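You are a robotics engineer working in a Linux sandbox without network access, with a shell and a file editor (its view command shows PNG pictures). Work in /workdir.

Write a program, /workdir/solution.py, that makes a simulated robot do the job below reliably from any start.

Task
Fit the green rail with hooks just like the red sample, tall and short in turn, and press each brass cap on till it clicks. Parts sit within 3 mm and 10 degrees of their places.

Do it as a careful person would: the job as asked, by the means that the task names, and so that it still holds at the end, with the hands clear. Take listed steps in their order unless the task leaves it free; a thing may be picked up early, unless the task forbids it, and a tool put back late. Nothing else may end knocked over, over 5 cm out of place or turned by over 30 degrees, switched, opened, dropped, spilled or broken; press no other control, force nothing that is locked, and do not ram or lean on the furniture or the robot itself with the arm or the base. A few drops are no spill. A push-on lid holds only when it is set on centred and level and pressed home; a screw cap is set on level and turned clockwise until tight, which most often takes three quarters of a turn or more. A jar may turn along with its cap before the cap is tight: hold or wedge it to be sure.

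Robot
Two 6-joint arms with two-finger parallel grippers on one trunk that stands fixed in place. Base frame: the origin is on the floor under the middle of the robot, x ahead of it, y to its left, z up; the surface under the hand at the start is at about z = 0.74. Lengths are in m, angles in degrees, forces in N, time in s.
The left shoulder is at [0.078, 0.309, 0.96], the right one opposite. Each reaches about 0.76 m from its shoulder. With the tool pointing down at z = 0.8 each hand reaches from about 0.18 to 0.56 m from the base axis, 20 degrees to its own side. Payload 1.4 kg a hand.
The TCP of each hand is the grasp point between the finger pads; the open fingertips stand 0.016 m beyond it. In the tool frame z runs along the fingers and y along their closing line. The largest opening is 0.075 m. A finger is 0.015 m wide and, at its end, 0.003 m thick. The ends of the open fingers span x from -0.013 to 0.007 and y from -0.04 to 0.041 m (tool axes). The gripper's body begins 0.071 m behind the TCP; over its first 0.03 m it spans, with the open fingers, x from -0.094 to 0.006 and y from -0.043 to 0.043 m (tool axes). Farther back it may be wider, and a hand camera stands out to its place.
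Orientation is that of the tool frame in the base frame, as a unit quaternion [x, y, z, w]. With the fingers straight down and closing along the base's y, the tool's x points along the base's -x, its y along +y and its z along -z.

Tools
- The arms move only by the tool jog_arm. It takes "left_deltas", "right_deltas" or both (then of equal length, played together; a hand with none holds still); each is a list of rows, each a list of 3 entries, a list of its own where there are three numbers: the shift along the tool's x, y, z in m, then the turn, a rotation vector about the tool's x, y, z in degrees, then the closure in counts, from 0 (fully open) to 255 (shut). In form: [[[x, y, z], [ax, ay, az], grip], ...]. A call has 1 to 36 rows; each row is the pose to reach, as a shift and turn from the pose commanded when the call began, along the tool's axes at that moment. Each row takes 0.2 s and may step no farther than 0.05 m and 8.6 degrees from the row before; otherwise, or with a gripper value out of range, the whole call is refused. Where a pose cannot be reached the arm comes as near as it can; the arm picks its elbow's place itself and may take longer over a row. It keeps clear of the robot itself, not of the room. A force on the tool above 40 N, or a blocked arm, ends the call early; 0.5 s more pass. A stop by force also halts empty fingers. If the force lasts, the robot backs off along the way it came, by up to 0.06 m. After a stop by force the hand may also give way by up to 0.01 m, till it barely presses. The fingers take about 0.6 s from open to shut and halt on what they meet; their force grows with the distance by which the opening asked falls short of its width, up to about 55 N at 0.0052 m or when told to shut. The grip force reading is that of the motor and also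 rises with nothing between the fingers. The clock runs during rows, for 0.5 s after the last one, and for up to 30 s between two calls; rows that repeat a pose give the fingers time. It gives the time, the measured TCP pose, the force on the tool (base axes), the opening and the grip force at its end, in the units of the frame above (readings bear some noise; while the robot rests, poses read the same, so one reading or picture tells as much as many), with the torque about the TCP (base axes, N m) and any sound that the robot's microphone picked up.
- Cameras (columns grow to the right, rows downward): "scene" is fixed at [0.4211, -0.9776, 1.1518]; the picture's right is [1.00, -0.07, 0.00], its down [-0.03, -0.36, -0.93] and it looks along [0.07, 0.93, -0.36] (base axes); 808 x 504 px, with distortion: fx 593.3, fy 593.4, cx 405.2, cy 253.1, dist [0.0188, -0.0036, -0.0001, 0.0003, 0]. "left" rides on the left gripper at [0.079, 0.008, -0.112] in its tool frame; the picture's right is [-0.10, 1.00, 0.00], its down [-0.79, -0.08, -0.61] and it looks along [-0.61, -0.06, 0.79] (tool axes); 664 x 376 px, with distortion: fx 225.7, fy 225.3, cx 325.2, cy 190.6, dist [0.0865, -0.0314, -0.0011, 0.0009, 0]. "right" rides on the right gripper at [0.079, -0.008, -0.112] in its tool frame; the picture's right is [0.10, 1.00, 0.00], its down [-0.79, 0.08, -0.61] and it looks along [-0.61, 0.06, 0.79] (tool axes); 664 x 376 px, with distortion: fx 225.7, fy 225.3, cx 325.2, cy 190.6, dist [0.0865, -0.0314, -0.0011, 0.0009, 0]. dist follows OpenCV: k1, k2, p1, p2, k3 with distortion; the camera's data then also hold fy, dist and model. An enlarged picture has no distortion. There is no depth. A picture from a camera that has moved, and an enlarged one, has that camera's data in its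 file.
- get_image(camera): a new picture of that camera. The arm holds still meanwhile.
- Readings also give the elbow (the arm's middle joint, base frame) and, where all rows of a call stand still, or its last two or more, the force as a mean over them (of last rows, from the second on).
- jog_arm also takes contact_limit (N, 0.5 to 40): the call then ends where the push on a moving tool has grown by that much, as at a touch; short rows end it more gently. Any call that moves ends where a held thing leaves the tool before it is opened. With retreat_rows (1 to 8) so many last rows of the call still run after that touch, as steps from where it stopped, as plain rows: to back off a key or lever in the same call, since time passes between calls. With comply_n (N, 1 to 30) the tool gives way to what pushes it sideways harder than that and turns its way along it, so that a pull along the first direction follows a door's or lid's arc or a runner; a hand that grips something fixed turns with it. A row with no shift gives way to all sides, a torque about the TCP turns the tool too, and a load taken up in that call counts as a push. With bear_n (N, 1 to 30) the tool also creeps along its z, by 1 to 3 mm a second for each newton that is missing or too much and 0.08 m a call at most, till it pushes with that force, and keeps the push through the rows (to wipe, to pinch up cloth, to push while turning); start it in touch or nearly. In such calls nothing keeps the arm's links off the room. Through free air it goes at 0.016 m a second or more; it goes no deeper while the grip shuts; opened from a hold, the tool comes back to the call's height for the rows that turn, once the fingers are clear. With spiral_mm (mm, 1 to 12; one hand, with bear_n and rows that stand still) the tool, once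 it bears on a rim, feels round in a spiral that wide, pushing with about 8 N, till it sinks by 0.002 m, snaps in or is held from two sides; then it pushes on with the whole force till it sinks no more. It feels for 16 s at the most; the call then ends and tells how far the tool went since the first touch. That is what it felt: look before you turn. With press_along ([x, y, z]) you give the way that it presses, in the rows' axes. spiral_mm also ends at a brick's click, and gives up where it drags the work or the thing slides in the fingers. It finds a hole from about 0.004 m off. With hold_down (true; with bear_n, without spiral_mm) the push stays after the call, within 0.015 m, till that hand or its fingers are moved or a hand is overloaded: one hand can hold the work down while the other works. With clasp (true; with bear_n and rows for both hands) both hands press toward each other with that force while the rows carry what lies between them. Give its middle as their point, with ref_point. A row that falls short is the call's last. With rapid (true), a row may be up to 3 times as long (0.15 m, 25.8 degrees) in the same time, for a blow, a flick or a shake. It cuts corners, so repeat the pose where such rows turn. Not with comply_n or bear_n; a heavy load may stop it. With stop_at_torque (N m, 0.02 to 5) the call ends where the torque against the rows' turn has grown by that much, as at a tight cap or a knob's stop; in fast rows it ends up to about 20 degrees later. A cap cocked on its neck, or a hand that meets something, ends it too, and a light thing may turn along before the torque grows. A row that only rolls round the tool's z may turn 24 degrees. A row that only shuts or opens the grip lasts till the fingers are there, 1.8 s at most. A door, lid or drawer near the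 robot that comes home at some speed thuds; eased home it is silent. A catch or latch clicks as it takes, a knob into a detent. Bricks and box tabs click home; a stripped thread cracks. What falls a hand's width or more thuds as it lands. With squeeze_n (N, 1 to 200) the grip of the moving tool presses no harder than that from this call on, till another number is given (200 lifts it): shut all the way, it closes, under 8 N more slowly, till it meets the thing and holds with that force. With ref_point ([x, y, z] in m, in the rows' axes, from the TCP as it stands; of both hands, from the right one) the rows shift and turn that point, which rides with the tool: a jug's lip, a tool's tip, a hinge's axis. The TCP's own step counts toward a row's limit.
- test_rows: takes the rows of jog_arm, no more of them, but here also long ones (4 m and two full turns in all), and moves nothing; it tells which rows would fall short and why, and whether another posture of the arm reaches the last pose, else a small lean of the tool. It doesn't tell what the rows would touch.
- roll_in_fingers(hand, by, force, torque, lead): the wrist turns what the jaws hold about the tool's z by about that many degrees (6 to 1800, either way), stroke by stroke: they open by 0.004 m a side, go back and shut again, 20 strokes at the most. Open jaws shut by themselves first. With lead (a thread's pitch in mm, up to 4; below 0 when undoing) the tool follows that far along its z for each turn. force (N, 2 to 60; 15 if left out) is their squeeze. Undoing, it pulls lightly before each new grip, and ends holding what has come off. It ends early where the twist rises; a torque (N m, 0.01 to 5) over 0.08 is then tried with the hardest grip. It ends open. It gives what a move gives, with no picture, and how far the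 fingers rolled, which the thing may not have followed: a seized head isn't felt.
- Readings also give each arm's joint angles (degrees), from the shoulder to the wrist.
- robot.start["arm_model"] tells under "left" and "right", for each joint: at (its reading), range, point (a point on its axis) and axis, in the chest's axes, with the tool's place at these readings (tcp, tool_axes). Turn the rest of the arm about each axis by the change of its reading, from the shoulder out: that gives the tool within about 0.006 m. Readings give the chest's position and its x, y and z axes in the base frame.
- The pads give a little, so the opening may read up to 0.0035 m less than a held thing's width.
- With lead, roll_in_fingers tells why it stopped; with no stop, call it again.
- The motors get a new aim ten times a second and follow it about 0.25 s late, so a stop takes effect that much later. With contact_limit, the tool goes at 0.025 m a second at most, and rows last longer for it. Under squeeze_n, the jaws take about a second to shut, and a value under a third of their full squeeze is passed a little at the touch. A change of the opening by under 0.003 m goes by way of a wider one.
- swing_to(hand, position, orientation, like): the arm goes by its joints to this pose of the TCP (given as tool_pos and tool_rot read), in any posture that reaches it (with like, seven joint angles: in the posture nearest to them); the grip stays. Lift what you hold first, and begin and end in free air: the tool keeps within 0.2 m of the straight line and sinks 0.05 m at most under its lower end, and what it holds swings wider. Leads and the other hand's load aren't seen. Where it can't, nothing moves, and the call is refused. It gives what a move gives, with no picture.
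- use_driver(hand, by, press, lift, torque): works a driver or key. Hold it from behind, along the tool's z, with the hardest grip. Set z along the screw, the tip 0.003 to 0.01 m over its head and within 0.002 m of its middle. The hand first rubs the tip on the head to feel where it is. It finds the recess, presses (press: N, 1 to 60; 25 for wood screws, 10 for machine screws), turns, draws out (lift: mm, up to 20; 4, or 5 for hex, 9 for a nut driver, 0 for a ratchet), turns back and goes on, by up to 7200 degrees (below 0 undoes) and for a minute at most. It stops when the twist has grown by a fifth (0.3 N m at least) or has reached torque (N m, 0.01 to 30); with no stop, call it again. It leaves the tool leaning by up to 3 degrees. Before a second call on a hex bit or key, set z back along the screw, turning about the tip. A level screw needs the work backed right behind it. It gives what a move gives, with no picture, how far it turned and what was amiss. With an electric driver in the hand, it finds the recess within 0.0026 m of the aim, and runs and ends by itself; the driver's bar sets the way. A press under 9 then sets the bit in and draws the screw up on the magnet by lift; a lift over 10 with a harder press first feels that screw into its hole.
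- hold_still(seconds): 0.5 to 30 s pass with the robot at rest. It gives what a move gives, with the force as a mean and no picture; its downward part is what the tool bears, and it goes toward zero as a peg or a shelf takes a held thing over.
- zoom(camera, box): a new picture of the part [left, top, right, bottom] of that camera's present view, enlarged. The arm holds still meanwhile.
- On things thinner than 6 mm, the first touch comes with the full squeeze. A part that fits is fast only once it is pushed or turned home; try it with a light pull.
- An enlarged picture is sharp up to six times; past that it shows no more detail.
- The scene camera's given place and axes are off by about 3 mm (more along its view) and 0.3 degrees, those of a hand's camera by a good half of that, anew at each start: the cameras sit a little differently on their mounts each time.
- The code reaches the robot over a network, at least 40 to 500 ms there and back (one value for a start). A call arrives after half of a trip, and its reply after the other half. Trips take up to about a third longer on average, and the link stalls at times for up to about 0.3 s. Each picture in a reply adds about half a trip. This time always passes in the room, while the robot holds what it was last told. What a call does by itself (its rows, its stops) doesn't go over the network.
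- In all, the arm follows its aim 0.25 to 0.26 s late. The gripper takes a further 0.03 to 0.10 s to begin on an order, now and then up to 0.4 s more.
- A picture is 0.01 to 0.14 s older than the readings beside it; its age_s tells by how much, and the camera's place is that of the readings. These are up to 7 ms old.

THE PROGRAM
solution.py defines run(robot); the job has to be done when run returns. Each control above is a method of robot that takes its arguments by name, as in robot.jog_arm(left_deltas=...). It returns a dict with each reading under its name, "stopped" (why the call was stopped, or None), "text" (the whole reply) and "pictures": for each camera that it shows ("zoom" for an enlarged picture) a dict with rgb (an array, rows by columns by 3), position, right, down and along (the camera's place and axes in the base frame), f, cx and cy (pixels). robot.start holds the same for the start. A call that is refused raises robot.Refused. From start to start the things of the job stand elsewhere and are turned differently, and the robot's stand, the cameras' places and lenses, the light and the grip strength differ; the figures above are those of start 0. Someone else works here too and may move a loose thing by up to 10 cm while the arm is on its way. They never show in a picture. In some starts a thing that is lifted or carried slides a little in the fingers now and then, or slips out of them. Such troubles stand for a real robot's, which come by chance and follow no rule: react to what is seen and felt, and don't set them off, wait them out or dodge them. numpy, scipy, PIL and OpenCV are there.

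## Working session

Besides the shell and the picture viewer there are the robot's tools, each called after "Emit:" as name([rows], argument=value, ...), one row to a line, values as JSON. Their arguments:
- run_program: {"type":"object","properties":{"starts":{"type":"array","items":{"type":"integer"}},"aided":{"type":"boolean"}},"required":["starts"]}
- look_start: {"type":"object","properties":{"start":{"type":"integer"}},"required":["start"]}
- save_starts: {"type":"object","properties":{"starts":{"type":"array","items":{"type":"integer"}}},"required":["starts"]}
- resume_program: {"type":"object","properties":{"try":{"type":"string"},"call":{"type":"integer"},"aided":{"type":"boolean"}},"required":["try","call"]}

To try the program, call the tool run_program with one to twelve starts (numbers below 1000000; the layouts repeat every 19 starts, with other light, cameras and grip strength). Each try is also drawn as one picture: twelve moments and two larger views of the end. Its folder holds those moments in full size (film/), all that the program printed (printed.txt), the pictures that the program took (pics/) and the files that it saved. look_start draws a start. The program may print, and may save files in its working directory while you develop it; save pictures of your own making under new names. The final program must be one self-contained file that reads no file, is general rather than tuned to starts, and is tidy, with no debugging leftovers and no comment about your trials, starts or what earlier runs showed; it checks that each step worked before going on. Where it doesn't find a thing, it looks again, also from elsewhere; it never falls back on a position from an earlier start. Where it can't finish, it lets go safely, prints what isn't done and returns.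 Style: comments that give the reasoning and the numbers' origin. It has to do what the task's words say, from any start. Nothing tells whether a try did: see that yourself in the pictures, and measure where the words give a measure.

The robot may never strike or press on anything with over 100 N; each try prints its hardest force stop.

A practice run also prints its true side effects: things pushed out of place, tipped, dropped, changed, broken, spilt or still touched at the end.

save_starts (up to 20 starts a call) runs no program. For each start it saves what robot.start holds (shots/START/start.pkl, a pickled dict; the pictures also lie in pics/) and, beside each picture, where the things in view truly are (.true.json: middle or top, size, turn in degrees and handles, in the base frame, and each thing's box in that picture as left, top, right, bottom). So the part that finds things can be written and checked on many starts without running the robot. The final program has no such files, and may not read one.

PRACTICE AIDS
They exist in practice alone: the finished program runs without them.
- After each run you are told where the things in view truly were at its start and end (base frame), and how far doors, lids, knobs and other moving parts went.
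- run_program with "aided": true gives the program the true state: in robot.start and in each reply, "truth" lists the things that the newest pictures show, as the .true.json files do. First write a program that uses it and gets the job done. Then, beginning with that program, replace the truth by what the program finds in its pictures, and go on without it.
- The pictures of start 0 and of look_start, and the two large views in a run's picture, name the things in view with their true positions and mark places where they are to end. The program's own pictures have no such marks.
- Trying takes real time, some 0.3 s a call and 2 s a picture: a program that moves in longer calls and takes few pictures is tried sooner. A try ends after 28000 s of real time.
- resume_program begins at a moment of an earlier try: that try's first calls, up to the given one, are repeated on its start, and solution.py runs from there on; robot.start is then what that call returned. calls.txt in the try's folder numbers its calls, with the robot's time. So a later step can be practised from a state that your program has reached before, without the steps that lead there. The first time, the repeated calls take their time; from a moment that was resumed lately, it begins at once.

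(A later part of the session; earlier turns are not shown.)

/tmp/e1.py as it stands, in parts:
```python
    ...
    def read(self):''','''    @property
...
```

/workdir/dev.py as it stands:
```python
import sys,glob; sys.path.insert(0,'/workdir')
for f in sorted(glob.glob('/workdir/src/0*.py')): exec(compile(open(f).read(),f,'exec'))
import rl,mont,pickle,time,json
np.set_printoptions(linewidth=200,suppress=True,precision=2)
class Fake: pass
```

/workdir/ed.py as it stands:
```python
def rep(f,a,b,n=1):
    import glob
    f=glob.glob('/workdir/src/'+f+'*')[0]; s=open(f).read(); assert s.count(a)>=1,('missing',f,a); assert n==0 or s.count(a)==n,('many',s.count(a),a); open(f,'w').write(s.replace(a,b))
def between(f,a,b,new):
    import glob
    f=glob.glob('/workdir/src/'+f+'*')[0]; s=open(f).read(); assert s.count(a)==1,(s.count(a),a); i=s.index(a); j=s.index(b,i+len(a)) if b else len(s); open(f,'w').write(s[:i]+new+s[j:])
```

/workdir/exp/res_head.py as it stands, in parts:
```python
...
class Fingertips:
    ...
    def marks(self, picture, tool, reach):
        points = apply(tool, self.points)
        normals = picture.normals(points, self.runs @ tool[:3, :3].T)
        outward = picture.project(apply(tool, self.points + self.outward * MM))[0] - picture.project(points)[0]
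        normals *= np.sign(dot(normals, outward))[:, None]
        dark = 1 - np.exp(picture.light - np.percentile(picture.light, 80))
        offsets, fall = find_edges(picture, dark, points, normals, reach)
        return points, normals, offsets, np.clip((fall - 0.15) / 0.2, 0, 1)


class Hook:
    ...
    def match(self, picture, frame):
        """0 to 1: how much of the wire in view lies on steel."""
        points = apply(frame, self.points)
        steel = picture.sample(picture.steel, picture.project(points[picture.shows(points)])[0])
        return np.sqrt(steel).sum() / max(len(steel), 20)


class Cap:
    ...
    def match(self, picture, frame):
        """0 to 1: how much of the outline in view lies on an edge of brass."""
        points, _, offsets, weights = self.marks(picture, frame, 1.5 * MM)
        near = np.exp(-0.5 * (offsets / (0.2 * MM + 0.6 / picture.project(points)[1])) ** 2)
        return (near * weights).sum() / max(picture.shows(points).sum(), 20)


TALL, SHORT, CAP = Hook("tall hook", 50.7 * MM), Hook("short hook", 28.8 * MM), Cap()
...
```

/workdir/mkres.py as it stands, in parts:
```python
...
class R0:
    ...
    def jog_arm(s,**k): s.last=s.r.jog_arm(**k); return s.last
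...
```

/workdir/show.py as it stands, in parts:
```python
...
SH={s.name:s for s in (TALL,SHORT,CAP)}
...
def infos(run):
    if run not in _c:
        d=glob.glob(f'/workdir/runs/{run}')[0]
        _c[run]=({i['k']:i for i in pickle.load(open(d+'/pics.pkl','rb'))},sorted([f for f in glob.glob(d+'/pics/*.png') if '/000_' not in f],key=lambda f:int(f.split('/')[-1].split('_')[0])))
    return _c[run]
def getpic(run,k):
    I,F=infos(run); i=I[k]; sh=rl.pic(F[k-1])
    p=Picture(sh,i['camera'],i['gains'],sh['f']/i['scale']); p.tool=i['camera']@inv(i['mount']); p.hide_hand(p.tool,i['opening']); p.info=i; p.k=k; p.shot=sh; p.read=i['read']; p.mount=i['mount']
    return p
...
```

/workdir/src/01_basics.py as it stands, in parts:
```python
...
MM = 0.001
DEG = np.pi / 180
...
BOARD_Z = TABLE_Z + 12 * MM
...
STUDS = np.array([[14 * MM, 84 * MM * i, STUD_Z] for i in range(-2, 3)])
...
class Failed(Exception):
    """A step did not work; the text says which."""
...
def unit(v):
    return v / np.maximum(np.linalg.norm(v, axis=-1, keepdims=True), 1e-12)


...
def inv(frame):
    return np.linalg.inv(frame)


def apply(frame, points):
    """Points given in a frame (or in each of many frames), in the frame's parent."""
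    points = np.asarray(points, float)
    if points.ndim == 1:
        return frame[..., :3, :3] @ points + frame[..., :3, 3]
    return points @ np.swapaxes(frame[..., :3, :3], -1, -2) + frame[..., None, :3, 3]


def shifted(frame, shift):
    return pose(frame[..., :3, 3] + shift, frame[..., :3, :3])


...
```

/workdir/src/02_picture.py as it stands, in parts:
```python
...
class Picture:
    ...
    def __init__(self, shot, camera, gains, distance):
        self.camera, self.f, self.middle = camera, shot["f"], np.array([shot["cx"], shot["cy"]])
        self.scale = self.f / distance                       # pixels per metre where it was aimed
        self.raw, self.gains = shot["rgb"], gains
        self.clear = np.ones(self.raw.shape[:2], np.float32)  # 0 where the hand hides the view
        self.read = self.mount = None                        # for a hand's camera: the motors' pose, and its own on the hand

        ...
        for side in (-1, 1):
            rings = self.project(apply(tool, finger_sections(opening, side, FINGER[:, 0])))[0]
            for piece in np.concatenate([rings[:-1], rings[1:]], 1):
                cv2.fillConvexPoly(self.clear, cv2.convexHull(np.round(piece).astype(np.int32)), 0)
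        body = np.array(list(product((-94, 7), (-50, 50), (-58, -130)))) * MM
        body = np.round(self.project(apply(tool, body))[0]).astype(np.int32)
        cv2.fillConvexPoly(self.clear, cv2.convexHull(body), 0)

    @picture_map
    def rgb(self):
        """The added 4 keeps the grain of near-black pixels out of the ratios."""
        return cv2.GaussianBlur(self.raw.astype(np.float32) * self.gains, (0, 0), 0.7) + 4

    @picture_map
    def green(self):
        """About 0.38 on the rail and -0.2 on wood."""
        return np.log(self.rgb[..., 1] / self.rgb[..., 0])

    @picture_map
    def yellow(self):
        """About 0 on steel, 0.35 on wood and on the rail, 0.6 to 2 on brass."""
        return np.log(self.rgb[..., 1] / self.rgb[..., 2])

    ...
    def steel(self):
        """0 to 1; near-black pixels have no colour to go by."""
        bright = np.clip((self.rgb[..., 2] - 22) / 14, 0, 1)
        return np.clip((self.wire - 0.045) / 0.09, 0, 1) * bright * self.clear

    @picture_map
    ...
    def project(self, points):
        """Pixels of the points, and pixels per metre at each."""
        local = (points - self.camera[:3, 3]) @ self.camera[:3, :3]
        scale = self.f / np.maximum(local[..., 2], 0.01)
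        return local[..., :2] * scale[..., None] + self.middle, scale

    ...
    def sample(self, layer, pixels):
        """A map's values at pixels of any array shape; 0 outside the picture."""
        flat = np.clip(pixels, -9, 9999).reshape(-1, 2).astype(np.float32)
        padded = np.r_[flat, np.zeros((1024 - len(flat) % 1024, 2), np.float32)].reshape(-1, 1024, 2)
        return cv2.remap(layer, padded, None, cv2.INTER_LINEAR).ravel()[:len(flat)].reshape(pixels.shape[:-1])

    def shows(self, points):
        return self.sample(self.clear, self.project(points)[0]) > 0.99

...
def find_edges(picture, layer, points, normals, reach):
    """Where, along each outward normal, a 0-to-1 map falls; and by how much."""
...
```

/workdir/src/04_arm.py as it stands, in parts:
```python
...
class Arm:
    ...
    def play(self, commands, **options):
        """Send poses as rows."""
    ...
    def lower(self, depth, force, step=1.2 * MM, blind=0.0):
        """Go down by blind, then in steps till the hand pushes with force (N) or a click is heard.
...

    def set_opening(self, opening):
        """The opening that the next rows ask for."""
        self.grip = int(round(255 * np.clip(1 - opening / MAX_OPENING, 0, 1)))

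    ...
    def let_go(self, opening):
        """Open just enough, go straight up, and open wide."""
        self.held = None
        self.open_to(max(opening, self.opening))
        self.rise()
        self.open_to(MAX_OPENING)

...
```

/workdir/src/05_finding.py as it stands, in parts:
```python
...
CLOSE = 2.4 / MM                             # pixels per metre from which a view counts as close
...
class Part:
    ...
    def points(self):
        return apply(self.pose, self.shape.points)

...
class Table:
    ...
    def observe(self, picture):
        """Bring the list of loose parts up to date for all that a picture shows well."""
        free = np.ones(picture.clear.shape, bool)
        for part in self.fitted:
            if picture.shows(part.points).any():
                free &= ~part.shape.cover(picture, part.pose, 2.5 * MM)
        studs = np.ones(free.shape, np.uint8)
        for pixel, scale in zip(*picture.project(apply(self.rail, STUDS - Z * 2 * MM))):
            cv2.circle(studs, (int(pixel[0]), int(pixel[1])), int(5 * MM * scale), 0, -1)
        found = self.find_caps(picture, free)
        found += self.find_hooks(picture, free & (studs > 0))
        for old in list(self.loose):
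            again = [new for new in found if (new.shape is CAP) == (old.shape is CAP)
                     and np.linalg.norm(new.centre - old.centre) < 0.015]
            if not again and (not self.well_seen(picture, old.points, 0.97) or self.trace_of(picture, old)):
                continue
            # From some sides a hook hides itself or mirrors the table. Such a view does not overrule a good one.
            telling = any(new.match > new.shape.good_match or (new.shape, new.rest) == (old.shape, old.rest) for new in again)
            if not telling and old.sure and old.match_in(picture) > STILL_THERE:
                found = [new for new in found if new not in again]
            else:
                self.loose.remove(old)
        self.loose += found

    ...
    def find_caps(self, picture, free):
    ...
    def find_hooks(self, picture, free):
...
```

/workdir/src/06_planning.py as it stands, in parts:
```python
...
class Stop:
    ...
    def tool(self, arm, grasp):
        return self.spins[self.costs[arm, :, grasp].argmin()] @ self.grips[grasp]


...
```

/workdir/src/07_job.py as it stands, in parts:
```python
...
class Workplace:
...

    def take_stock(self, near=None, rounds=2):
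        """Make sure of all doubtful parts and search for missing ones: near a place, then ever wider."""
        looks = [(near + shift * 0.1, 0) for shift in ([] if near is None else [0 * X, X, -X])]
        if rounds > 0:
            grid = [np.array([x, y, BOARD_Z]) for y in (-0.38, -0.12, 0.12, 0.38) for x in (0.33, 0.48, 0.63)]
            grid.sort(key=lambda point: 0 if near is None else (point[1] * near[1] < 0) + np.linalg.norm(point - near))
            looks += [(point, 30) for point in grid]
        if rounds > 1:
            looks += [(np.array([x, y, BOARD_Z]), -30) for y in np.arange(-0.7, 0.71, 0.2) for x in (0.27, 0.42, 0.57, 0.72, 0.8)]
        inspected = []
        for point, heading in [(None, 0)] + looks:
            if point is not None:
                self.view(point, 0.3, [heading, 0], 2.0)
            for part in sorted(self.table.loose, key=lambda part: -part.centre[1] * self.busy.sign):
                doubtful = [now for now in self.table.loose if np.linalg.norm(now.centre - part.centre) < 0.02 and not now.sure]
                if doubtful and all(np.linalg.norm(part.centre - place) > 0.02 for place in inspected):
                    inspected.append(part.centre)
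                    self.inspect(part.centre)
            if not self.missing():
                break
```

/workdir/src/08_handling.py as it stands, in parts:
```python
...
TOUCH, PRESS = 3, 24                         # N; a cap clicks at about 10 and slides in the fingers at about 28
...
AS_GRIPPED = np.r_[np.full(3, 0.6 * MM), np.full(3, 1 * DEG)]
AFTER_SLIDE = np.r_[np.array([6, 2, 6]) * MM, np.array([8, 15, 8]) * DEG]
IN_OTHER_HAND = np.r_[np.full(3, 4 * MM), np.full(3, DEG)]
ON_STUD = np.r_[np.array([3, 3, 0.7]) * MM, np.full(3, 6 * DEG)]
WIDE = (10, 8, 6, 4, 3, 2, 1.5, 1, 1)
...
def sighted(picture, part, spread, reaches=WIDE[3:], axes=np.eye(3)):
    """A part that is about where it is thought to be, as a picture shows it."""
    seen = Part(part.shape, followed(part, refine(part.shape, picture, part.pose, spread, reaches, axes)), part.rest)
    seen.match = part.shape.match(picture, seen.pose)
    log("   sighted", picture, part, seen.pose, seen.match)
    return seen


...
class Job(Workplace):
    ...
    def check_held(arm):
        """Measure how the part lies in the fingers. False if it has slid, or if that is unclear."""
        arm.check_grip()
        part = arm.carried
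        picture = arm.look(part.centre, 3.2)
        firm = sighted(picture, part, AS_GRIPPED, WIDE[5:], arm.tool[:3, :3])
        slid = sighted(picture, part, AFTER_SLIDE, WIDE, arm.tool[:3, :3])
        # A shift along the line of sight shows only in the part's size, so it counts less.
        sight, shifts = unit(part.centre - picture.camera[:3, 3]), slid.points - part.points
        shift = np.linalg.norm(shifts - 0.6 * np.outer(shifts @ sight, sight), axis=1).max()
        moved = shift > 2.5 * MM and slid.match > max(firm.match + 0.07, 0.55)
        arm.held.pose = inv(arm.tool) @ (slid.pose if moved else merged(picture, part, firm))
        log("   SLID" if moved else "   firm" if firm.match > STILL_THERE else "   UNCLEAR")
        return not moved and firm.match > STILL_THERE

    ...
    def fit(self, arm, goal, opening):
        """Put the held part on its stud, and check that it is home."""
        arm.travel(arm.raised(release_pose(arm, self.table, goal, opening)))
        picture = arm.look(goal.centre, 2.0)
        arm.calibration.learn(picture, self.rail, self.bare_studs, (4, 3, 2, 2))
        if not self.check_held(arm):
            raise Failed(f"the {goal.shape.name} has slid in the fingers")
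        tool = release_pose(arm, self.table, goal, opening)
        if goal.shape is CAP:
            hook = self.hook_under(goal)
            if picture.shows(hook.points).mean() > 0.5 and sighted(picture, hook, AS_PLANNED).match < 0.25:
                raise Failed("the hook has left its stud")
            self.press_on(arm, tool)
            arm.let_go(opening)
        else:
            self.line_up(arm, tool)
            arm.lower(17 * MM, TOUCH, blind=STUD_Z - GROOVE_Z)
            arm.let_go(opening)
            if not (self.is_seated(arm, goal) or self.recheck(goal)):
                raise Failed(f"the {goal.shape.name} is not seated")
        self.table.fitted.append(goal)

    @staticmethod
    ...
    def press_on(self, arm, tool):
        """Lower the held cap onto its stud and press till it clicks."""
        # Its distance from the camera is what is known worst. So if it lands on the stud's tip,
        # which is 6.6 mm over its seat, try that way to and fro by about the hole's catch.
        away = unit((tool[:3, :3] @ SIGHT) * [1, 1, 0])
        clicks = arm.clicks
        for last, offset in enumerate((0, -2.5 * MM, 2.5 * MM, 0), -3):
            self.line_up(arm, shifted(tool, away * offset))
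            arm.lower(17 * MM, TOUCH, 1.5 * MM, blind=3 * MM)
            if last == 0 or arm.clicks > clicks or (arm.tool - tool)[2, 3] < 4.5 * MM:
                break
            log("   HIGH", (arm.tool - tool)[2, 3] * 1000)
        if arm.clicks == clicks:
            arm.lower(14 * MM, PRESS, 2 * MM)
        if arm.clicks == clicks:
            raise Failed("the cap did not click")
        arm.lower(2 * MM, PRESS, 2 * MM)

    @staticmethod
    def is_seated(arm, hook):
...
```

View /workdir/pics/m.png

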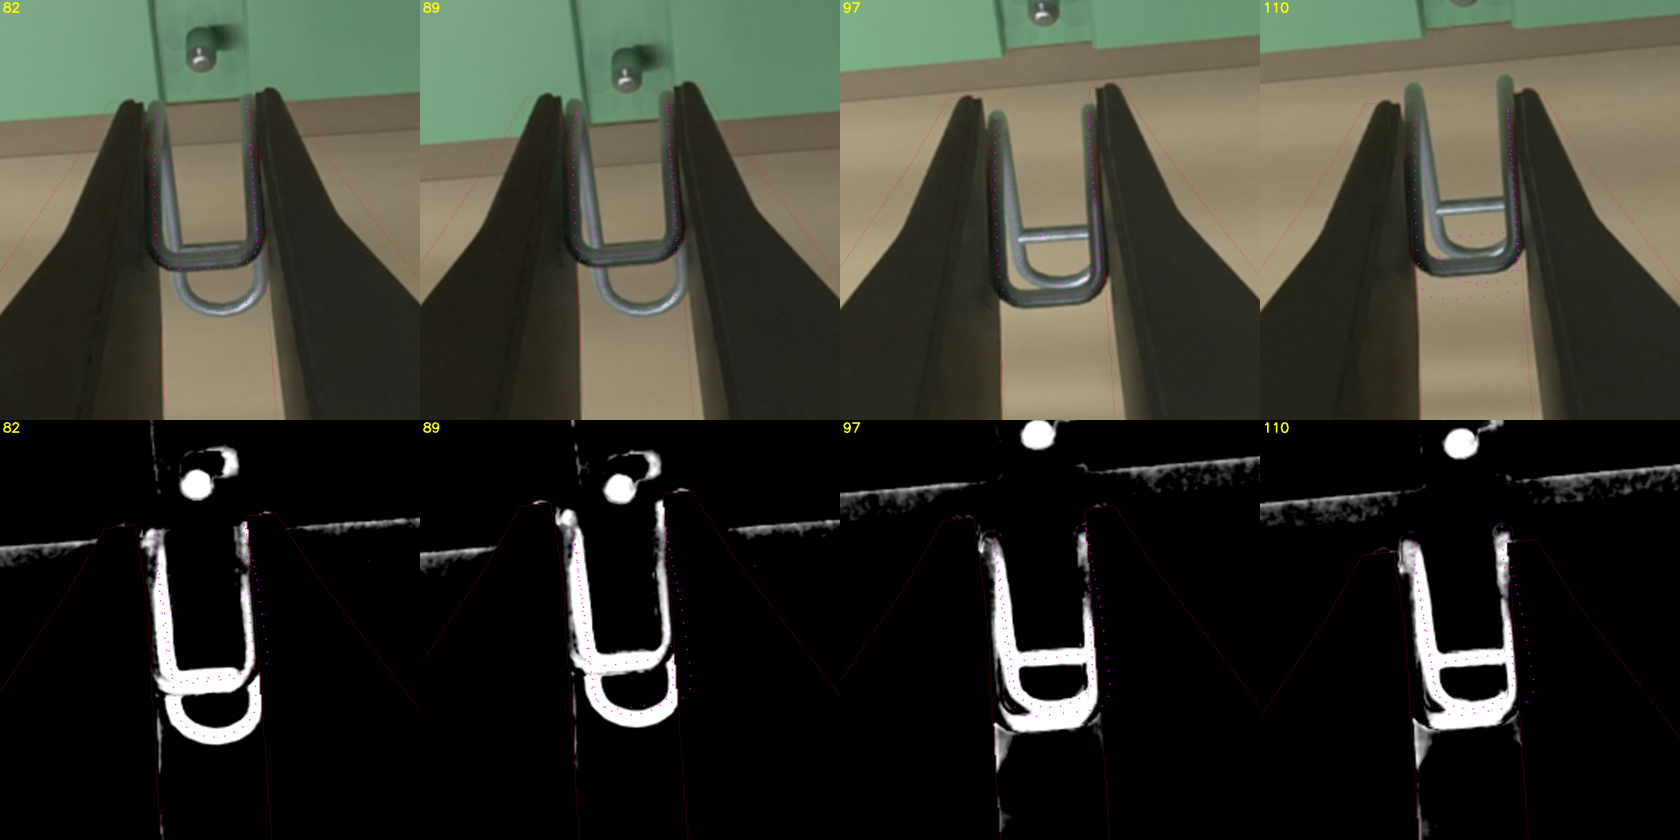

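```bash
cd /workdir && export OMP_NUM_THREADS=1; cat > t4.py <<'E'
exec(open('/workdir/show.py').read().split("if __name__")[0])
import os
n=0
for d in sorted(glob.glob('/workdir/runs/'+sys.argv[1])):
    run=os.path.basename(d)
    if not os.path.exists(d+'/pics.pkl'): continue
    I,F=infos(run); txt=open(d+'/dbg.txt').read().split('\n')
    for k,i in I.items():
        if 'prior' in i and i['prior'][2]=='held' and len(i['draw'])==2:
            p=getpic(run,k); part=Part(SH[i['prior'][0]],i['prior'][1],'held'); ax=p.tool[:3,:3]
            log=lambda *a:None
            firm=sighted(p,part,AS_GRIPPED,WIDE[5:],ax); out=[];mv=[]
            for sp in (AFTER_SLIDE,np.r_[np.array([6,.6,6])*MM,np.array([1,15,1])*DEG]):
                slid=sighted(p,part,sp,WIDE,ax)
                sight, shifts = unit(part.centre - p.camera[:3, 3]), slid.points - part.points
                shift = np.linalg.norm(shifts - 0.6 * np.outer(shifts @ sight, sight), axis=1).max()
                moved = shift > 2.5 * MM and slid.match > max(firm.match + 0.07, 0.55)
                out.append(f'{shift*1000:4.1f} {slid.match:.2f} {"SLID" if moved else "    "}'); mv.append(moved)
            l=[x for x in txt if f'sighted pic{k} ' in x][0]; e=l.split('ERR')[-1]
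            try: err=np.linalg.norm([float(v) for v in e.split('[')[1].split(']')[0].split()])
            except Exception: err=0
            n+=1
            if any(mv) or err>2.8 or firm.match<.5: print(run[:3],run[9:],k,part.shape.name[:5],f"w{i['opening']*1000:.0f} firm {firm.match:.2f} |",*out,e,flush=True)
print(n)
E
(python3 t4.py '020*' > /tmp/a.txt &); python3 t4.py '021*'; sleep 8; cat /tmp/a.txt
```

```text
021 14 74 short w14 firm 0.59 |  2.6 0.66 SLID  2.5 0.67 SLID  [1. 0.1 -0.5] tilt 1/1 yaw 0
021 14 102 tall  w14 firm 0.49 |  2.0 0.53       1.8 0.49       [0.1 0.4 -0.7] tilt 0/1 yaw -0
021 26 82 short w14 firm 0.75 |  3.1 0.90 SLID  4.2 0.78       [-1. -0.3 0.3] tilt 2/0 yaw 1
021 26 89 short w14 firm 0.72 |  4.3 0.84 SLID  4.3 0.79 SLID  [-1.3 0. -0.2] tilt 1/1 yaw 1
021 26 90 short w14 firm 0.85 |  0.7 0.92       0.6 0.87       [-5.7 -3.9 -1.9] tilt 10/1 yaw 1
021 26 97 short w14 firm 0.73 |  2.6 0.89 SLID  0.6 0.74       [0.7 -0.6 -1.3] tilt 0/1 yaw -0
021 26 98 short w14 firm 0.87 |  0.9 0.81       0.4 0.86       [-0.2 -3.2 -0.3] tilt 4/0 yaw 1
021 26 110 short w14 firm 0.52 |  5.8 0.87 SLID  4.3 0.75 SLID  [-0.5 -0.3 -5.9] tilt 0/1 yaw 1
021 26 111 short w14 firm 0.89 |  0.4 0.88       0.4 0.88       [-0.1 -4.5 -1.2] tilt 6/1 yaw -0
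021 26 117 short w14 firm 0.72 |  3.5 0.83 SLID  0.9 0.70       [0.4 -0.8 -1.2] tilt 1/1 yaw -0
021 26 118 short w14 firm 0.77 |  5.2 0.60       5.2 0.61       [0.2 -3.7 0.8] tilt 5/1 yaw 0
021 26 131 short w14 firm 0.79 |  4.6 0.86       2.2 0.79       [0.7 -0.8 -2.8] tilt 1/1 yaw 0
021 26 153 cap w21 firm 0.94 |  0.6 0.94       0.6 0.94       [-1.7 -3. 1.2] tilt 0/0
021 27 82 short w4 firm 0.62 |  7.0 0.87 SLID  1.7 0.58       [2.3 -2.9 0.4] tilt 7/0 yaw 0
021 31 134 cap w20 firm 0.75 |  1.6 0.82       1.6 0.80       [-2.5 -0.8 1.8] tilt 1/1
021 33 53 tall  w2 firm 0.99 |  2.0 0.98       1.9 0.97       [1.8 -0.7 -2.5] tilt 1/0 yaw 1
021 33 80 short w14 firm 0.97 |  1.4 0.96       1.3 0.96       [1.5 2.9 -0.6] tilt 0/1 yaw 0
021 34 54 tall  w5 firm 0.61 |  1.5 0.62       1.5 0.61       [3.4 0.1 -0.9] tilt 1/0 yaw 1
021 34 88 tall  w14 firm 0.74 |  3.9 0.97 SLID  1.4 0.75       [0.5 -0.7 -2.1] tilt 1/0 yaw 0
021 34 98 cap w20 firm 0.58 |  1.8 0.64       1.9 0.65       [-2.5 -1.3 2. ] tilt 91/91
021 34 101 cap w20 firm 0.78 |  1.3 0.80       1.1 0.77       [-2.8 2.5 1.2] tilt 91/91
021 35 53 tall  w14 firm 0.82 |  2.0 0.83       1.9 0.83       [1.6 1.5 -1.9] tilt 1/1 yaw -0
021 35 84 short w14 firm 0.77 |  4.9 0.79       4.7 0.81       [2.3 2.2 -0.6] tilt 1/0 yaw -0
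021 35 100 cap w19 firm 0.47 |  2.6 0.60 SLID  2.7 0.56 SLID  [-2.1 -4.4 -1.6] tilt 85/84
021 35 103 cap w21 firm 0.67 |  3.9 0.93 SLID  4.0 0.72       [-0.7 1.4 0.8] tilt 84/82
021 36 57 short w4 firm 0.51 |  4.7 0.67 SLID  4.5 0.70 SLID  [2.3 -1.2 1.4] tilt 7/1 yaw 0
021 36 87 short w14 firm 0.48 |  2.8 0.65 SLID  2.7 0.64 SLID  [0.6 0.5 0.3] tilt 1/0 yaw -1
021 39 52 tall  w14 firm 0.96 |  1.6 0.96       1.6 0.96       [2.9 0.1 0.3] tilt 0/1 yaw 0
021 39 57 tall  w14 firm 0.49 |  0.9 0.52       0.6 0.49       [0.4 -0.4 -0.6] tilt 0/1 yaw -1
021 39 68 tall  w5 firm 0.79 |  4.1 0.82       3.6 0.84       [0.5 -2.8 -4.2] tilt 5/2 yaw 1
021 39 84 short w14 firm 0.83 |  2.8 0.94 SLID  2.4 0.86       [1. -0.9 -2. ] tilt 1/0 yaw 1
157
020 19 69 tall  w14 firm 0.58 |  3.2 0.77 SLID  3.2 0.76 SLID  [0.2 0.6 -2.9] tilt 3/1 yaw 1
020 19 81 short w3 firm 0.50 |  7.0 0.88 SLID  4.2 0.57       [1.9 -1.2 1. ] tilt 16/0 yaw -2
020 19 86 short w4 firm 0.67 |  3.7 0.95 SLID  4.0 0.90 SLID  [-0.6 -1.2 3. ] tilt 7/0 yaw -1
020 19 92 short w5 firm 0.76 |  3.8 0.95 SLID  4.1 0.95 SLID  [-0.4 -0. 3.9] tilt 6/0 yaw -1
020 21 65 tall  w14 firm 0.47 |  1.0 0.50       0.6 0.47       [0.2 -0.4 -1.1] tilt 1/0 yaw -1
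020 22 65 tall  w14 firm 0.49 |  2.4 0.52       2.6 0.48       [-1. -0.7 0.4] tilt 0/1 yaw -1
020 22 70 short w4 firm 0.36 |  6.6 0.80 SLID  4.8 0.64 SLID  [-0.2 -1.7 1.5] tilt 10/1 yaw -1
020 22 102 cap w20 firm 0.92 |  2.2 0.93       2.4 0.91       [-1.1 -1.9 -2.4] tilt 82/82
020 22 105 cap w21 firm 0.74 |  1.7 0.89       1.7 0.89       [-2.2 -1.3 1.6] tilt 82/81
020 23 100 cap w20 firm 0.78 |  2.7 0.92 SLID  2.2 0.92       [0.7 -0.5 -0.2] tilt 8/1
020 29 60 short w5 firm 0.20 |  6.7 0.79 SLID  6.3 0.61 SLID  [2.6 0.5 3.1] tilt 10/1 yaw -0
020 29 65 short w14 firm 0.60 |  3.3 0.79 SLID  3.3 0.78 SLID  [0.3 -0.2 -3. ] tilt 4/0 yaw 0
020 29 66 short w14 firm 0.79 |  0.6 0.76       0.4 0.79       [1.8 2. -1.3] tilt 1/1 yaw 1
020 29 83 short w5 firm 0.40 |  8.2 0.84 SLID  3.9 0.54       [1.7 0.4 2.4] tilt 13/1 yaw -1
020 35 55 tall  w5 firm 0.82 |  2.3 0.81       2.4 0.81       [1.5 1.8 -2. ] tilt 2/2 yaw 1
020 35 75 tall  w5 firm 0.76 |  3.7 0.73       3.6 0.77       [2. -0. -2.3] tilt 2/2 yaw 1
020 35 101 cap w19 firm 0.47 |  2.4 0.58       2.7 0.60 SLID  [-2.6 -4.9 -1.4] tilt 84/84
020 35 104 cap w20 firm 0.76 |  1.6 0.80       1.4 0.78       [-1.4 3. 1.3] tilt 85/84
020 35 105 cap w20 firm 0.91 |  0.8 0.92       0.7 0.92       [-2.4 -0.3 1.9] tilt 13/12
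020 35 132 cap w21 firm 0.94 |  2.5 0.95       2.5 0.96       [-2.5 1.6 2. ] tilt 1/0
020 36 57 short w5 firm 0.17 |  8.6 0.83 SLID  6.7 0.73 SLID  [2.9 -1.1 4.3] tilt 10/0 yaw 0
020 36 62 short w4 firm 0.33 |  6.3 0.86 SLID  4.6 0.77 SLID  [0.6 0.8 2.1] tilt 8/0 yaw 0
020 36 67 short w4 firm 0.20 |  7.2 0.88 SLID  6.4 0.72 SLID  [1.5 1.9 3.1] tilt 9/0 yaw 1
020 36 72 short w4 firm 0.25 |  6.0 0.84 SLID  5.7 0.73 SLID  [0.6 2.3 2.9] tilt 7/0 yaw 0
020 36 77 short w4 firm 0.41 |  6.5 0.85 SLID  4.4 0.74 SLID  [0.4 1.9 1.5] tilt 10/0 yaw 0
020 36 82 short w3 firm 0.44 |  6.3 0.88 SLID  4.5 0.70 SLID  [0.9 1.2 1.5] tilt 10/0 yaw 0
020 36 87 short w4 firm 0.54 |  5.3 0.89 SLID  4.6 0.61       [0.9 1.2 0.7] tilt 11/0 yaw 0
020 36 92 short w4 firm 0.47 |  6.3 0.85 SLID  3.4 0.71 SLID  [-0.2 1. 1.4] tilt 11/0 yaw 0
020 36 97 short w4 firm 0.43 |  6.2 0.83 SLID  4.1 0.71 SLID  [1.1 0.4 1.6] tilt 10/0 yaw 0
020 36 102 short w4 firm 0.47 |  6.1 0.86 SLID  5.1 0.67 SLID  [0.3 1.4 1.5] tilt 10/0 yaw 0
020 36 107 short w4 firm 0.35 |  6.7 0.85 SLID  5.5 0.66 SLID  [0.1 1.9 2.6] tilt 9/1 yaw 0
020 36 112 short w4 firm 0.37 |  6.5 0.87 SLID  5.4 0.68 SLID  [0.5 1.8 2.2] tilt 9/0 yaw 0
020 36 117 short w4 firm 0.32 |  6.2 0.88 SLID  4.5 0.75 SLID  [0.5 2.2 2.3] tilt 8/0 yaw 0
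020 36 122 short w4 firm 0.42 |  6.3 0.84 SLID  4.2 0.75 SLID  [0.1 2.3 1.4] tilt 9/0 yaw -1
020 37 52 tall  w2 firm 0.93 |  0.9 0.93       0.8 0.93       [2.2 -2.2 -2.3] tilt 2/1 yaw -0
176
```

```bash
cd /workdir && export OMP_NUM_THREADS=1; cat > t4.py <<'E'
exec(open('/workdir/show.py').read().split("if __name__")[0])
import os
n=0; log=lambda *a:None
FLAT=np.r_[np.array([6,.6,6])*MM,np.array([1,15,1])*DEG]
def m_dark(p,s,f):
    pts=apply(f,s.points); px=p.project(pts[p.shows(pts)])[0]
    dark=np.clip((np.percentile(p.light,80)-p.light-0.5)/0.3,0,1).astype(np.float32)
    v=p.sample(np.maximum(p.steel,dark).astype(np.float32),px); return np.sqrt(v).sum()/max(len(v),20)
def m_cross(p,s,f):
    pts=apply(f,s.points[abs(s.points[:,1])<4.5*MM]); px=p.project(pts[p.shows(pts)])[0]
    v=p.sample(p.steel,px); return np.sqrt(v).sum()/max(len(v),10)
R=[]
for d in sorted(glob.glob('/workdir/runs/'+sys.argv[1])):
    run=os.path.basename(d)
    if not os.path.exists(d+'/pics.pkl'): continue
    I,F=infos(run); txt=open(d+'/dbg.txt').read().split('\n')
    for k,i in I.items():
        if 'prior' in i and i['prior'][2]=='held' and len(i['draw'])==2 and 0.012<i['opening']<0.016:
            p=getpic(run,k); part=Part(SH[i['prior'][0]],i['prior'][1],'held'); ax=p.tool[:3,:3]
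            firm=sighted(p,part,AS_GRIPPED,WIDE[5:],ax); out=[];mv=[]
            slid=sighted(p,part,FLAT,WIDE,ax)
            sight, shifts = unit(part.centre - p.camera[:3, 3]), slid.points - part.points
            shift = np.linalg.norm(shifts - 0.6 * np.outer(shifts @ sight, sight), axis=1).max(); row=[]
            for m in (lambda p,s,f:s.match(p,f),m_dark,m_cross):
                a,b=m(p,part.shape,firm.pose),m(p,part.shape,slid.pose); row.append(a)
                moved = shift > 2.5 * MM and b > max(a + 0.07, 0.55)
                out.append(f'{a:.2f} {b:.2f} {"SLID" if moved else "    "} |'); mv.append(moved or a<.55)
            R.append(row)
            l=[x for x in txt if f'sighted pic{k} ' in x][0]; e=l.split('ERR')[-1]
            try: err=np.linalg.norm([float(v) for v in e.split('[')[1].split(']')[0].split()])
            except Exception: err=0
            if any(mv) or err>3: print(run[:3],run[9:],k,part.shape.name[:5],f"{shift*1000:4.1f} |",*out,e,flush=True)
print(len(R),np.percentile(R,[10,50],axis=0))
E
(python3 t4.py '0[12][06]*' > /tmp/a.txt &); python3 t4.py '021*'; sleep 25; cat /tmp/a.txt
```

```text
021 14 69 short  2.6 | 0.79 0.82      | 0.93 0.98      | 0.77 0.97 SLID |  [-0.9 -0.6 -1.1] tilt 1/1 yaw -0
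021 14 74 short  2.5 | 0.59 0.67 SLID | 0.93 0.99      | 0.83 1.00 SLID |  [1. 0.1 -0.5] tilt 1/1 yaw 0
021 14 75 short  0.8 | 0.54 0.55      | 1.00 1.00      | 1.00 1.00      |  [-0.1 -1.7 -1.2] tilt 1/1 yaw -0
021 14 102 tall   1.8 | 0.49 0.49      | 0.97 0.98      | 0.71 0.71      |  [0.1 0.4 -0.7] tilt 0/1 yaw -0
021 26 89 short  4.3 | 0.72 0.79 SLID | 0.95 0.95      | 0.77 0.97 SLID |  [-1.3 0. -0.2] tilt 1/1 yaw 1
021 26 90 short  0.6 | 0.85 0.87      | 0.98 1.00      | 0.89 0.96      |  [-5.7 -3.9 -1.9] tilt 10/1 yaw 1
021 26 98 short  0.4 | 0.87 0.86      | 0.96 0.96      | 0.99 0.98      |  [-0.2 -3.2 -0.3] tilt 4/0 yaw 1
021 26 110 short  4.3 | 0.52 0.75 SLID | 0.76 0.98 SLID | 0.01 1.00 SLID |  [-0.5 -0.3 -5.9] tilt 0/1 yaw 1
021 26 111 short  0.4 | 0.89 0.88      | 0.94 0.94      | 0.94 0.94      |  [-0.1 -4.5 -1.2] tilt 6/1 yaw -0
021 26 118 short  5.2 | 0.77 0.61      | 0.88 0.72      | 1.00 0.70      |  [0.2 -3.7 0.8] tilt 5/1 yaw 0
021 33 80 short  1.3 | 0.97 0.96      | 0.99 0.99      | 1.00 1.00      |  [1.5 2.9 -0.6] tilt 0/1 yaw 0
021 33 90 tall   2.7 | 0.78 0.82      | 0.94 1.00      | 0.76 0.99 SLID |  [-1. 1.4 -2.1] tilt 2/3 yaw 0
021 35 84 short  4.7 | 0.77 0.81      | 0.98 0.94      | 0.71 0.62      |  [2.3 2.2 -0.6] tilt 1/0 yaw -0
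021 36 62 short  4.0 | 0.54 0.51      | 0.97 0.87      | 1.00 1.00      |  [0.1 -0.6 -1. ] tilt 1/0 yaw -0
021 36 87 short  2.7 | 0.48 0.64 SLID | 0.79 0.96 SLID | 0.33 1.00 SLID |  [0.6 0.5 0.3] tilt 1/0 yaw -1
021 38 78 short  2.6 | 0.51 0.53      | 0.96 0.97      | 0.95 1.00      |  [0.7 -0.1 -1. ] tilt 0/0 yaw -1
021 39 57 tall   0.6 | 0.49 0.49      | 0.95 0.95      | 0.98 0.99      |  [0.4 -0.4 -0.6] tilt 0/1 yaw -1
021 39 85 short  7.5 | 0.55 0.60      | 0.87 0.84      | 0.26 0.79 SLID |  [-1.7 0.3 -2. ] tilt 4/0 yaw 2
93 [[0.57 0.91 0.84]
 [0.78 0.97 1.  ]]
010 12 89 short  6.0 | 0.76 0.97 SLID | 0.86 0.98 SLID | 0.44 1.00 SLID |  [-0.5 -0.3 -4.4] tilt 8/1 yaw -1
010 12 96 short  3.3 | 0.83 0.96 SLID | 0.91 0.98 SLID | 0.59 1.00 SLID |  [-0. -0.9 -2.6] tilt 3/1 yaw 1
010 13 67 tall   0.4 | 0.52 0.52      | 1.00 1.00      | 0.96 0.96      |  [0.3 -0.8 -0.3] tilt 0/0 yaw -0
010 2 68 short  2.6 | 0.90 0.93      | 0.99 1.00      | 0.85 1.00 SLID |  [1.7 -1.1 0.5] tilt 0/1 yaw -1
010 4 67 tall   2.6 | 0.69 0.68      | 0.99 0.99      | 0.73 0.82 SLID |  [-0. -0. -0.4] tilt 0/1 yaw 0
010 4 72 tall   3.5 | 0.53 0.70 SLID | 0.78 0.90 SLID | 0.34 0.97 SLID |  [1.2 0.1 -4. ] tilt 3/1 yaw 1
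010 4 73 tall   0.2 | 0.70 0.70      | 0.97 0.97      | 0.96 0.95      |  [2.3 0.1 -3.4] tilt 1/1 yaw 0
016 17 63 short  4.0 | 0.53 0.50      | 0.96 0.87      | 1.00 1.00      |  [-0.9 -0.8 -0.4] tilt 1/0 yaw -1
016 17 73 tall   0.8 | 0.53 0.54      | 0.91 0.91      | 0.95 0.95      |  [-1.4 -0.2 0. ] tilt 1/1 yaw -1
016 20 90 tall   2.1 | 0.76 0.75      | 0.94 0.95      | 0.91 0.96      |  [2.4 0.5 -2. ] tilt 2/1 yaw 1
016 24 73 short  7.8 | 0.55 0.80 SLID | 0.72 0.94 SLID | 0.15 0.66 SLID |  [0. -2.4 -9.6] tilt 13/0 yaw -1
016 30 62 short  2.6 | 0.62 0.72 SLID | 0.91 0.99 SLID | 0.56 1.00 SLID |  [2.5 -0.6 -3.4] tilt 2/0 yaw -0
016 30 63 short  0.1 | 0.62 0.62      | 0.99 0.99      | 1.00 1.00      |  [1.9 -1.3 -3.4] tilt 1/1 yaw -0
016 35 85 short  1.4 | 0.86 0.86      | 0.88 0.88      | 1.00 1.00      |  [2.5 -1.9 -0.1] tilt 1/0 yaw 0
016 35 125 tall   2.1 | 0.82 0.82      | 0.93 0.94      | 1.00 1.00      |  [3. -1.1 -2.9] tilt 1/1 yaw 0
020 19 63 short  4.3 | 0.70 0.76      | 0.99 0.97      | 0.77 0.92 SLID |  [-0.7 0.3 -0.6] tilt 2/0 yaw 1
020 19 69 tall   3.2 | 0.58 0.76 SLID | 0.83 0.97 SLID | 0.37 0.99 SLID |  [0.2 0.6 -2.9] tilt 3/1 yaw 1
020 21 65 tall   0.6 | 0.47 0.47      | 0.97 0.97      | 1.00 1.00      |  [0.2 -0.4 -1.1] tilt 1/0 yaw -1
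020 22 65 tall   2.6 | 0.49 0.48      | 0.97 1.00      | 0.62 0.66      |  [-1. -0.7 0.4] tilt 0/1 yaw -1
020 29 65 short  3.3 | 0.60 0.78 SLID | 0.81 0.96 SLID | 0.29 1.00 SLID |  [0.3 -0.2 -3. ] tilt 4/0 yaw 0
207 [[0.59 0.91 0.85]
 [0.77 0.97 1.  ]]
```

```bash
cd /workdir && cat > solution.py <<'E'
import numpy as np
def run(robot):
    def show(tag,r): print(tag,np.round(np.array(r['left_tool_pos'])*1000,1),r['left_ft_force'],r['left_opening'],r['stopped'])
    show('start',robot.start)
    for i in range(3): show('open',robot.jog_arm(left_deltas=[[[0,0,0],[0,0,0],136]]*2))
E
```

```text
(no output)
```

Emit:
resume_program(try="021_start34", call=636)

```text
start 34: the program ran to its end; ended at 1290 s after 3 calls; force stops 1, the hardest at 40 N; side effects: hr rail is still touched; picture: runs/022_start34/film.png
truly, at the start (base frame, m): tall wire hook middle [0.546, 0.09, 0.777], turned -150.0 degrees; short wire hook middle [0.441, -0.286, 0.766], turned -4.0 degrees; tall wire hook middle [0.618, -0.283, 0.777], turned 14.0 degrees; short wire hook middle [0.474, 0.269, 0.766], turned 58.0 degrees; tall wire hook middle [0.59, 0.247, 0.777], turned 151.0 degrees; brass dome cap middle [0.588, -0.179, 0.759], turned 116.0 degrees; brass dome cap middle [0.39, -0.019, 0.752], turned -29.0 degrees; brass dome cap middle [0.61, 0.022, 0.759], turned -19.0 degrees; brass dome cap middle [0.374, -0.298, 0.747], turned 102.0 degrees; brass dome cap middle [0.363, 0.08, 0.747], turned -165.0 degrees; green rail middle [0.453, -0.05, 0.763], turned -90.0 degrees; hook rail job board middle [0.671, -0.05, 0.786], turned -90.0 degrees
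truly, at the end (base frame, m): tall wire hook middle [0.456, -0.05, 0.789], turned -90.0 degrees; short wire hook middle [0.455, -0.134, 0.778], turned -90.0 degrees; tall wire hook middle [0.455, -0.218, 0.789], turned -91.0 degrees; short wire hook middle [0.454, 0.034, 0.778], turned -90.0 degrees; tall wire hook middle [0.456, 0.117, 0.789], turned -89.0 degrees; brass dome cap middle [0.468, -0.218, 0.774], turned 164.0 degrees; brass dome cap middle [0.468, -0.134, 0.774], turned -51.0 degrees; brass dome cap middle [0.468, 0.034, 0.774], turned 2.0 degrees; brass dome cap middle [0.468, -0.05, 0.774], turned 58.0 degrees; brass dome cap middle [0.363, 0.08, 0.747], turned -165.0 degrees; green rail middle [0.454, -0.05, 0.763], turned -90.0 degrees; hook rail job board middle [0.671, -0.05, 0.786], turned -90.0 degrees; red sample rail middle [0.881, -0.05, 0.783], turned -90.0 degrees
start [459.2  39.3 777.9] [-10.9, 4.2, 23.3] 0.0203 None
open [461.4  39.6 778.9] [0.7, 0.3, 1.3] 0.029 stopped in row 1 (left hand): the force on the tool passed its limit at 40 N (the readings are from after the stop); the commanded pose is now the measured one
open [461.8  40.5 778.6] [-1.5, 1.1, 5.0] 0.0351 None
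open [461.8  40.5 778.6] [-1.3, 0.3, 4.1] 0.0351 None
```

```bash
cd /workdir && cat > solution.py <<'E'
import numpy as np
from scipy.spatial.transform import Rotation
def run(robot):
    def show(tag,r): print(tag,np.round(np.array(r['left_tool_pos'])*1000,1),r['left_ft_force'],r['left_opening'],r['stopped'])
    show('start',robot.start)
    up=Rotation.from_quat(robot.start['left_tool_rot']).inv().apply([0,0,0.0015]).tolist()
    for i in range(5): show('up',robot.jog_arm(left_deltas=[[up,[0,0,0],255]]))
    for i in range(2): show('open',robot.jog_arm(left_deltas=[[[0,0,0],[0,0,0],136]]*2))
E
```

```text
(no output)
```

Emit:
resume_program(try="021_start34", call=636)

```text
start 34: the program ran to its end; ended at 1294 s after 7 calls; force stops 0; side effects: hr rail is still touched; picture: runs/023_start34/film.png
truly, at the start (base frame, m): tall wire hook middle [0.546, 0.09, 0.777], turned -150.0 degrees; short wire hook middle [0.441, -0.286, 0.766], turned -4.0 degrees; tall wire hook middle [0.618, -0.283, 0.777], turned 14.0 degrees; short wire hook middle [0.474, 0.269, 0.766], turned 58.0 degrees; tall wire hook middle [0.59, 0.247, 0.777], turned 151.0 degrees; brass dome cap middle [0.588, -0.179, 0.759], turned 116.0 degrees; brass dome cap middle [0.39, -0.019, 0.752], turned -29.0 degrees; brass dome cap middle [0.61, 0.022, 0.759], turned -19.0 degrees; brass dome cap middle [0.374, -0.298, 0.747], turned 102.0 degrees; brass dome cap middle [0.363, 0.08, 0.747], turned -165.0 degrees; green rail middle [0.453, -0.05, 0.763], turned -90.0 degrees; hook rail job board middle [0.671, -0.05, 0.786], turned -90.0 degrees
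truly, at the end (base frame, m): tall wire hook middle [0.456, -0.05, 0.789], turned -90.0 degrees; short wire hook middle [0.455, -0.134, 0.778], turned -90.0 degrees; tall wire hook middle [0.455, -0.218, 0.789], turned -91.0 degrees; short wire hook middle [0.454, 0.034, 0.778], turned -90.0 degrees; tall wire hook middle [0.456, 0.117, 0.789], turned -89.0 degrees; brass dome cap middle [0.468, -0.218, 0.774], turned 164.0 degrees; brass dome cap middle [0.468, -0.134, 0.774], turned -51.0 degrees; brass dome cap middle [0.468, 0.034, 0.774], turned 2.0 degrees; brass dome cap middle [0.468, -0.05, 0.774], turned 58.0 degrees; brass dome cap middle [0.363, 0.08, 0.747], turned -165.0 degrees; green rail middle [0.454, -0.05, 0.763], turned -90.0 degrees; hook rail job board middle [0.671, -0.05, 0.786], turned -90.0 degrees; red sample rail middle [0.881, -0.05, 0.783], turned -90.0 degrees
start [459.2  39.3 777.9] [-10.9, 4.2, 23.3] 0.0203 None
up [459.3  39.3 778.1] [-12.0, 4.0, 21.8] 0.0203 None
up [459.4  39.2 778.6] [-11.2, 4.1, 18.0] 0.0203 None
up [459.5  39.  779.1] [-8.1, 3.2, 14.2] 0.0203 None
up [459.5  38.9 779.5] [-7.0, 2.0, 11.9] 0.0203 None
up [459.6  38.9 779.8] [-5.9, 2.5, 9.1] 0.0203 None
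open [460.   39.6 778.6] [-0.2, 0.6, 4.7] 0.0352 None
open [460.   39.6 778.5] [-0.9, 0.0, 5.5] 0.0352 None
```

```bash
cd /workdir && PYTHONPATH=. python3 - <<'E'
from ed import *
# ease off
rep('04','''    def set_opening(self, opening):''','''    def ease(self, idle):
        """Take back a push, or the hand would spring down as the fingers open. idle: the force read in free air."""
        for _ in range(6):
            if self.push - idle > 5 and (self.read - self.command)[2, 3] > MM:
                self.play([shifted(self.command, Z * 2.5 * MM)])

    def set_opening(self, opening):''')
rep('08','''            self.press_on(arm, tool)
            arm.let_go(opening)
''','''            clicks = arm.clicks
            try:
                self.press_on(arm, tool)
            finally:
                # Whatever else happens, a cap that has clicked is fast, and lifting it would lift the rail.
                if arm.clicks > clicks:
                    arm.held = None
                    self.table.fitted.append(goal)
            arm.let_go(opening)
''')
rep('08','''                raise Failed(f"the {goal.shape.name} is not seated")
        self.table.fitted.append(goal)
''','''                raise Failed(f"the {goal.shape.name} is not seated")
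            self.table.fitted.append(goal)
''')
rep('08','''        clicks = arm.clicks
        for last, offset''','''        clicks, idle = arm.clicks, arm.push
        for last, offset''')
rep('08','''        arm.lower(2 * MM, PRESS, 2 * MM)
''','''        arm.lower(2 * MM, PRESS, 2 * MM)
        arm.ease(idle)
''')
# dark wire between the fingers
rep('02','''        self.read = self.mount = None  ''','''        self.dark_wire = False                               # wire that lies along the pads mirrors their black
        self.read = self.mount = None  ''')
rep('02','''    @picture_map
    def colour(self):''','''    @picture_map
    def dark(self):
        """How much darker a pixel is than the lit ground, as a log ratio: over 0.8 on the fingers."""
        return np.percentile(self.light, 80) - self.light

    @picture_map
    def colour(self):''')
rep('02','''        return np.clip((self.wire - 0.045) / 0.09, 0, 1) * bright * self.clear
''','''        steel = np.clip((self.wire - 0.045) / 0.09, 0, 1) * bright
        return np.maximum(steel, np.clip((self.dark - 0.5) / 0.3, 0, 1) if self.dark_wire else 0) * self.clear
''')
rep('03','''        dark = 1 - np.exp(picture.light - np.percentile(picture.light, 80))
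        offsets, fall = find_edges(picture, dark, points, normals, reach)
''','''        offsets, fall = find_edges(picture, 1 - np.exp(-picture.dark), points, normals, reach)
''')
rep('08','''AFTER_SLIDE = np.r_[np.array([6, 2, 6]) * MM, np.array([8, 15, 8]) * DEG]
''','''AFTER_SLIDE = np.r_[np.array([6, 2, 6]) * MM, np.array([8, 15, 8]) * DEG]
AFTER_FLAT_SLIDE = np.r_[np.array([6, 0.6, 6]) * MM, np.array([1, 15, 1]) * DEG]
''')
rep('08','''        firm = sighted(picture, part, AS_GRIPPED, WIDE[5:], arm.tool[:3, :3])
        slid = sighted(picture, part, AFTER_SLIDE, WIDE, arm.tool[:3, :3])
''','''        # A hook that is held across has its sides flat on the pads, and can only slide along them.
        flat = picture.dark_wire = part.shape is not CAP and arm.opening > part.shape.width - 4 * MM
        firm = sighted(picture, part, AS_GRIPPED, WIDE[5:], arm.tool[:3, :3])
        slid = sighted(picture, part, AFTER_FLAT_SLIDE if flat else AFTER_SLIDE, WIDE, arm.tool[:3, :3])
''')
# a cap that lies on a fitted hook
rep('05','''        for part in self.fitted:
            if picture.shows(part.points).any():
                free &= ~part.shape.cover(picture, part.pose, 2.5 * MM)
        studs = np.ones(free.shape, np.uint8)
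        for pixel, scale in zip(*picture.project(apply(self.rail, STUDS - Z * 2 * MM))):
            cv2.circle(studs, (int(pixel[0]), int(pixel[1])), int(5 * MM * scale), 0, -1)
        found = self.find_caps(picture, free)
        found += self.find_hooks(picture, free & (studs > 0))
''','''        fixed_steel = np.zeros(free.shape, np.uint8)         # a loose cap may lie on this
        for part in self.fitted:
            if picture.shows(part.points).any():
                cover = part.shape.cover(picture, part.pose, 2.5 * MM)
                if part.shape is CAP:
                    free &= ~cover
                else:
                    fixed_steel |= cover
        for pixel, scale in zip(*picture.project(apply(self.rail, STUDS - Z * 2 * MM))):
            cv2.circle(fixed_steel, (int(pixel[0]), int(pixel[1])), int(5 * MM * scale), 1, -1)
        found = self.find_caps(picture, free)
        found += self.find_hooks(picture, free & (fixed_steel == 0))
''')
rep('05','''            # From some sides a hook hides itself or mirrors the table. Such a view does not overrule a good one.
            telling = any(new.match > new.shape.good_match or (new.shape, new.rest) == (old.shape, old.rest) for new in again)
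''','''            # From afar, or from a side where a hook hides itself or mirrors the table, a view overrules no good one.
            telling = picture.project(old.centre)[1] > CLOSE and any(
                new.match > new.shape.good_match or (new.shape, new.rest) == (old.shape, old.rest) for new in again)
''')
# the wide search only once for the same loss
between('07','''    def take_stock(self, near=None, rounds=2):''','''        inspected = []''','''    def take_stock(self, near=None):
        """Make sure of all doubtful parts and search for missing ones: near a place, then ever wider."""
        grid = [np.array([x, y, BOARD_Z]) for y in (-0.38, -0.12, 0.12, 0.38) for x in (0.33, 0.48, 0.63)]
        looks = []
        if near is not None:
            looks = [(near + shift * 0.1, 0) for shift in (0 * X, X, -X)]
            grid.sort(key=lambda point: (point[1] * near[1] < 0) + np.linalg.norm(point - near))
        looks += [(point, 30) for point in grid]
        looks += [(np.array([x, y, BOARD_Z]), -30) for y in np.arange(-0.7, 0.71, 0.2) for x in (0.27, 0.42, 0.57, 0.72, 0.8)]
''')
E
cat ed.py; sed -n '/def take_stock/,$p' src/07_job.py
```

```text
def rep(f,a,b,n=1):
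    import glob
    f=glob.glob('/workdir/src/'+f+'*')[0]; s=open(f).read(); assert s.count(a)>=1,('missing',f,a); assert n==0 or s.count(a)==n,('many',s.count(a),a); open(f,'w').write(s.replace(a,b))
def between(f,a,b,new):
    import glob
    f=glob.glob('/workdir/src/'+f+'*')[0]; s=open(f).read(); assert s.count(a)==1,(s.count(a),a); i=s.index(a); j=s.index(b,i+len(a)) if b else len(s); open(f,'w').write(s[:i]+new+s[j:])
    def take_stock(self, near=None):
        """Make sure of all doubtful parts and search for missing ones: near a place, then ever wider."""
        grid = [np.array([x, y, BOARD_Z]) for y in (-0.38, -0.12, 0.12, 0.38) for x in (0.33, 0.48, 0.63)]
        looks = []
        if near is not None:
            looks = [(near + shift * 0.1, 0) for shift in (0 * X, X, -X)]
            grid.sort(key=lambda point: (point[1] * near[1] < 0) + np.linalg.norm(point - near))
        looks += [(point, 30) for point in grid]
        looks += [(np.array([x, y, BOARD_Z]), -30) for y in np.arange(-0.7, 0.71, 0.2) for x in (0.27, 0.42, 0.57, 0.72, 0.8)]
        inspected = []
        for point, heading in [(None, 0)] + looks:
            if point is not None:
                self.view(point, 0.3, [heading, 0], 2.0)
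            for part in sorted(self.table.loose, key=lambda part: -part.centre[1] * self.busy.sign):
                doubtful = [now for now in self.table.loose if np.linalg.norm(now.centre - part.centre) < 0.02 and not now.sure]
                if doubtful and all(np.linalg.norm(part.centre - place) > 0.02 for place in inspected):
                    inspected.append(part.centre)
                    self.inspect(part.centre)
            if not self.missing():
                break
```

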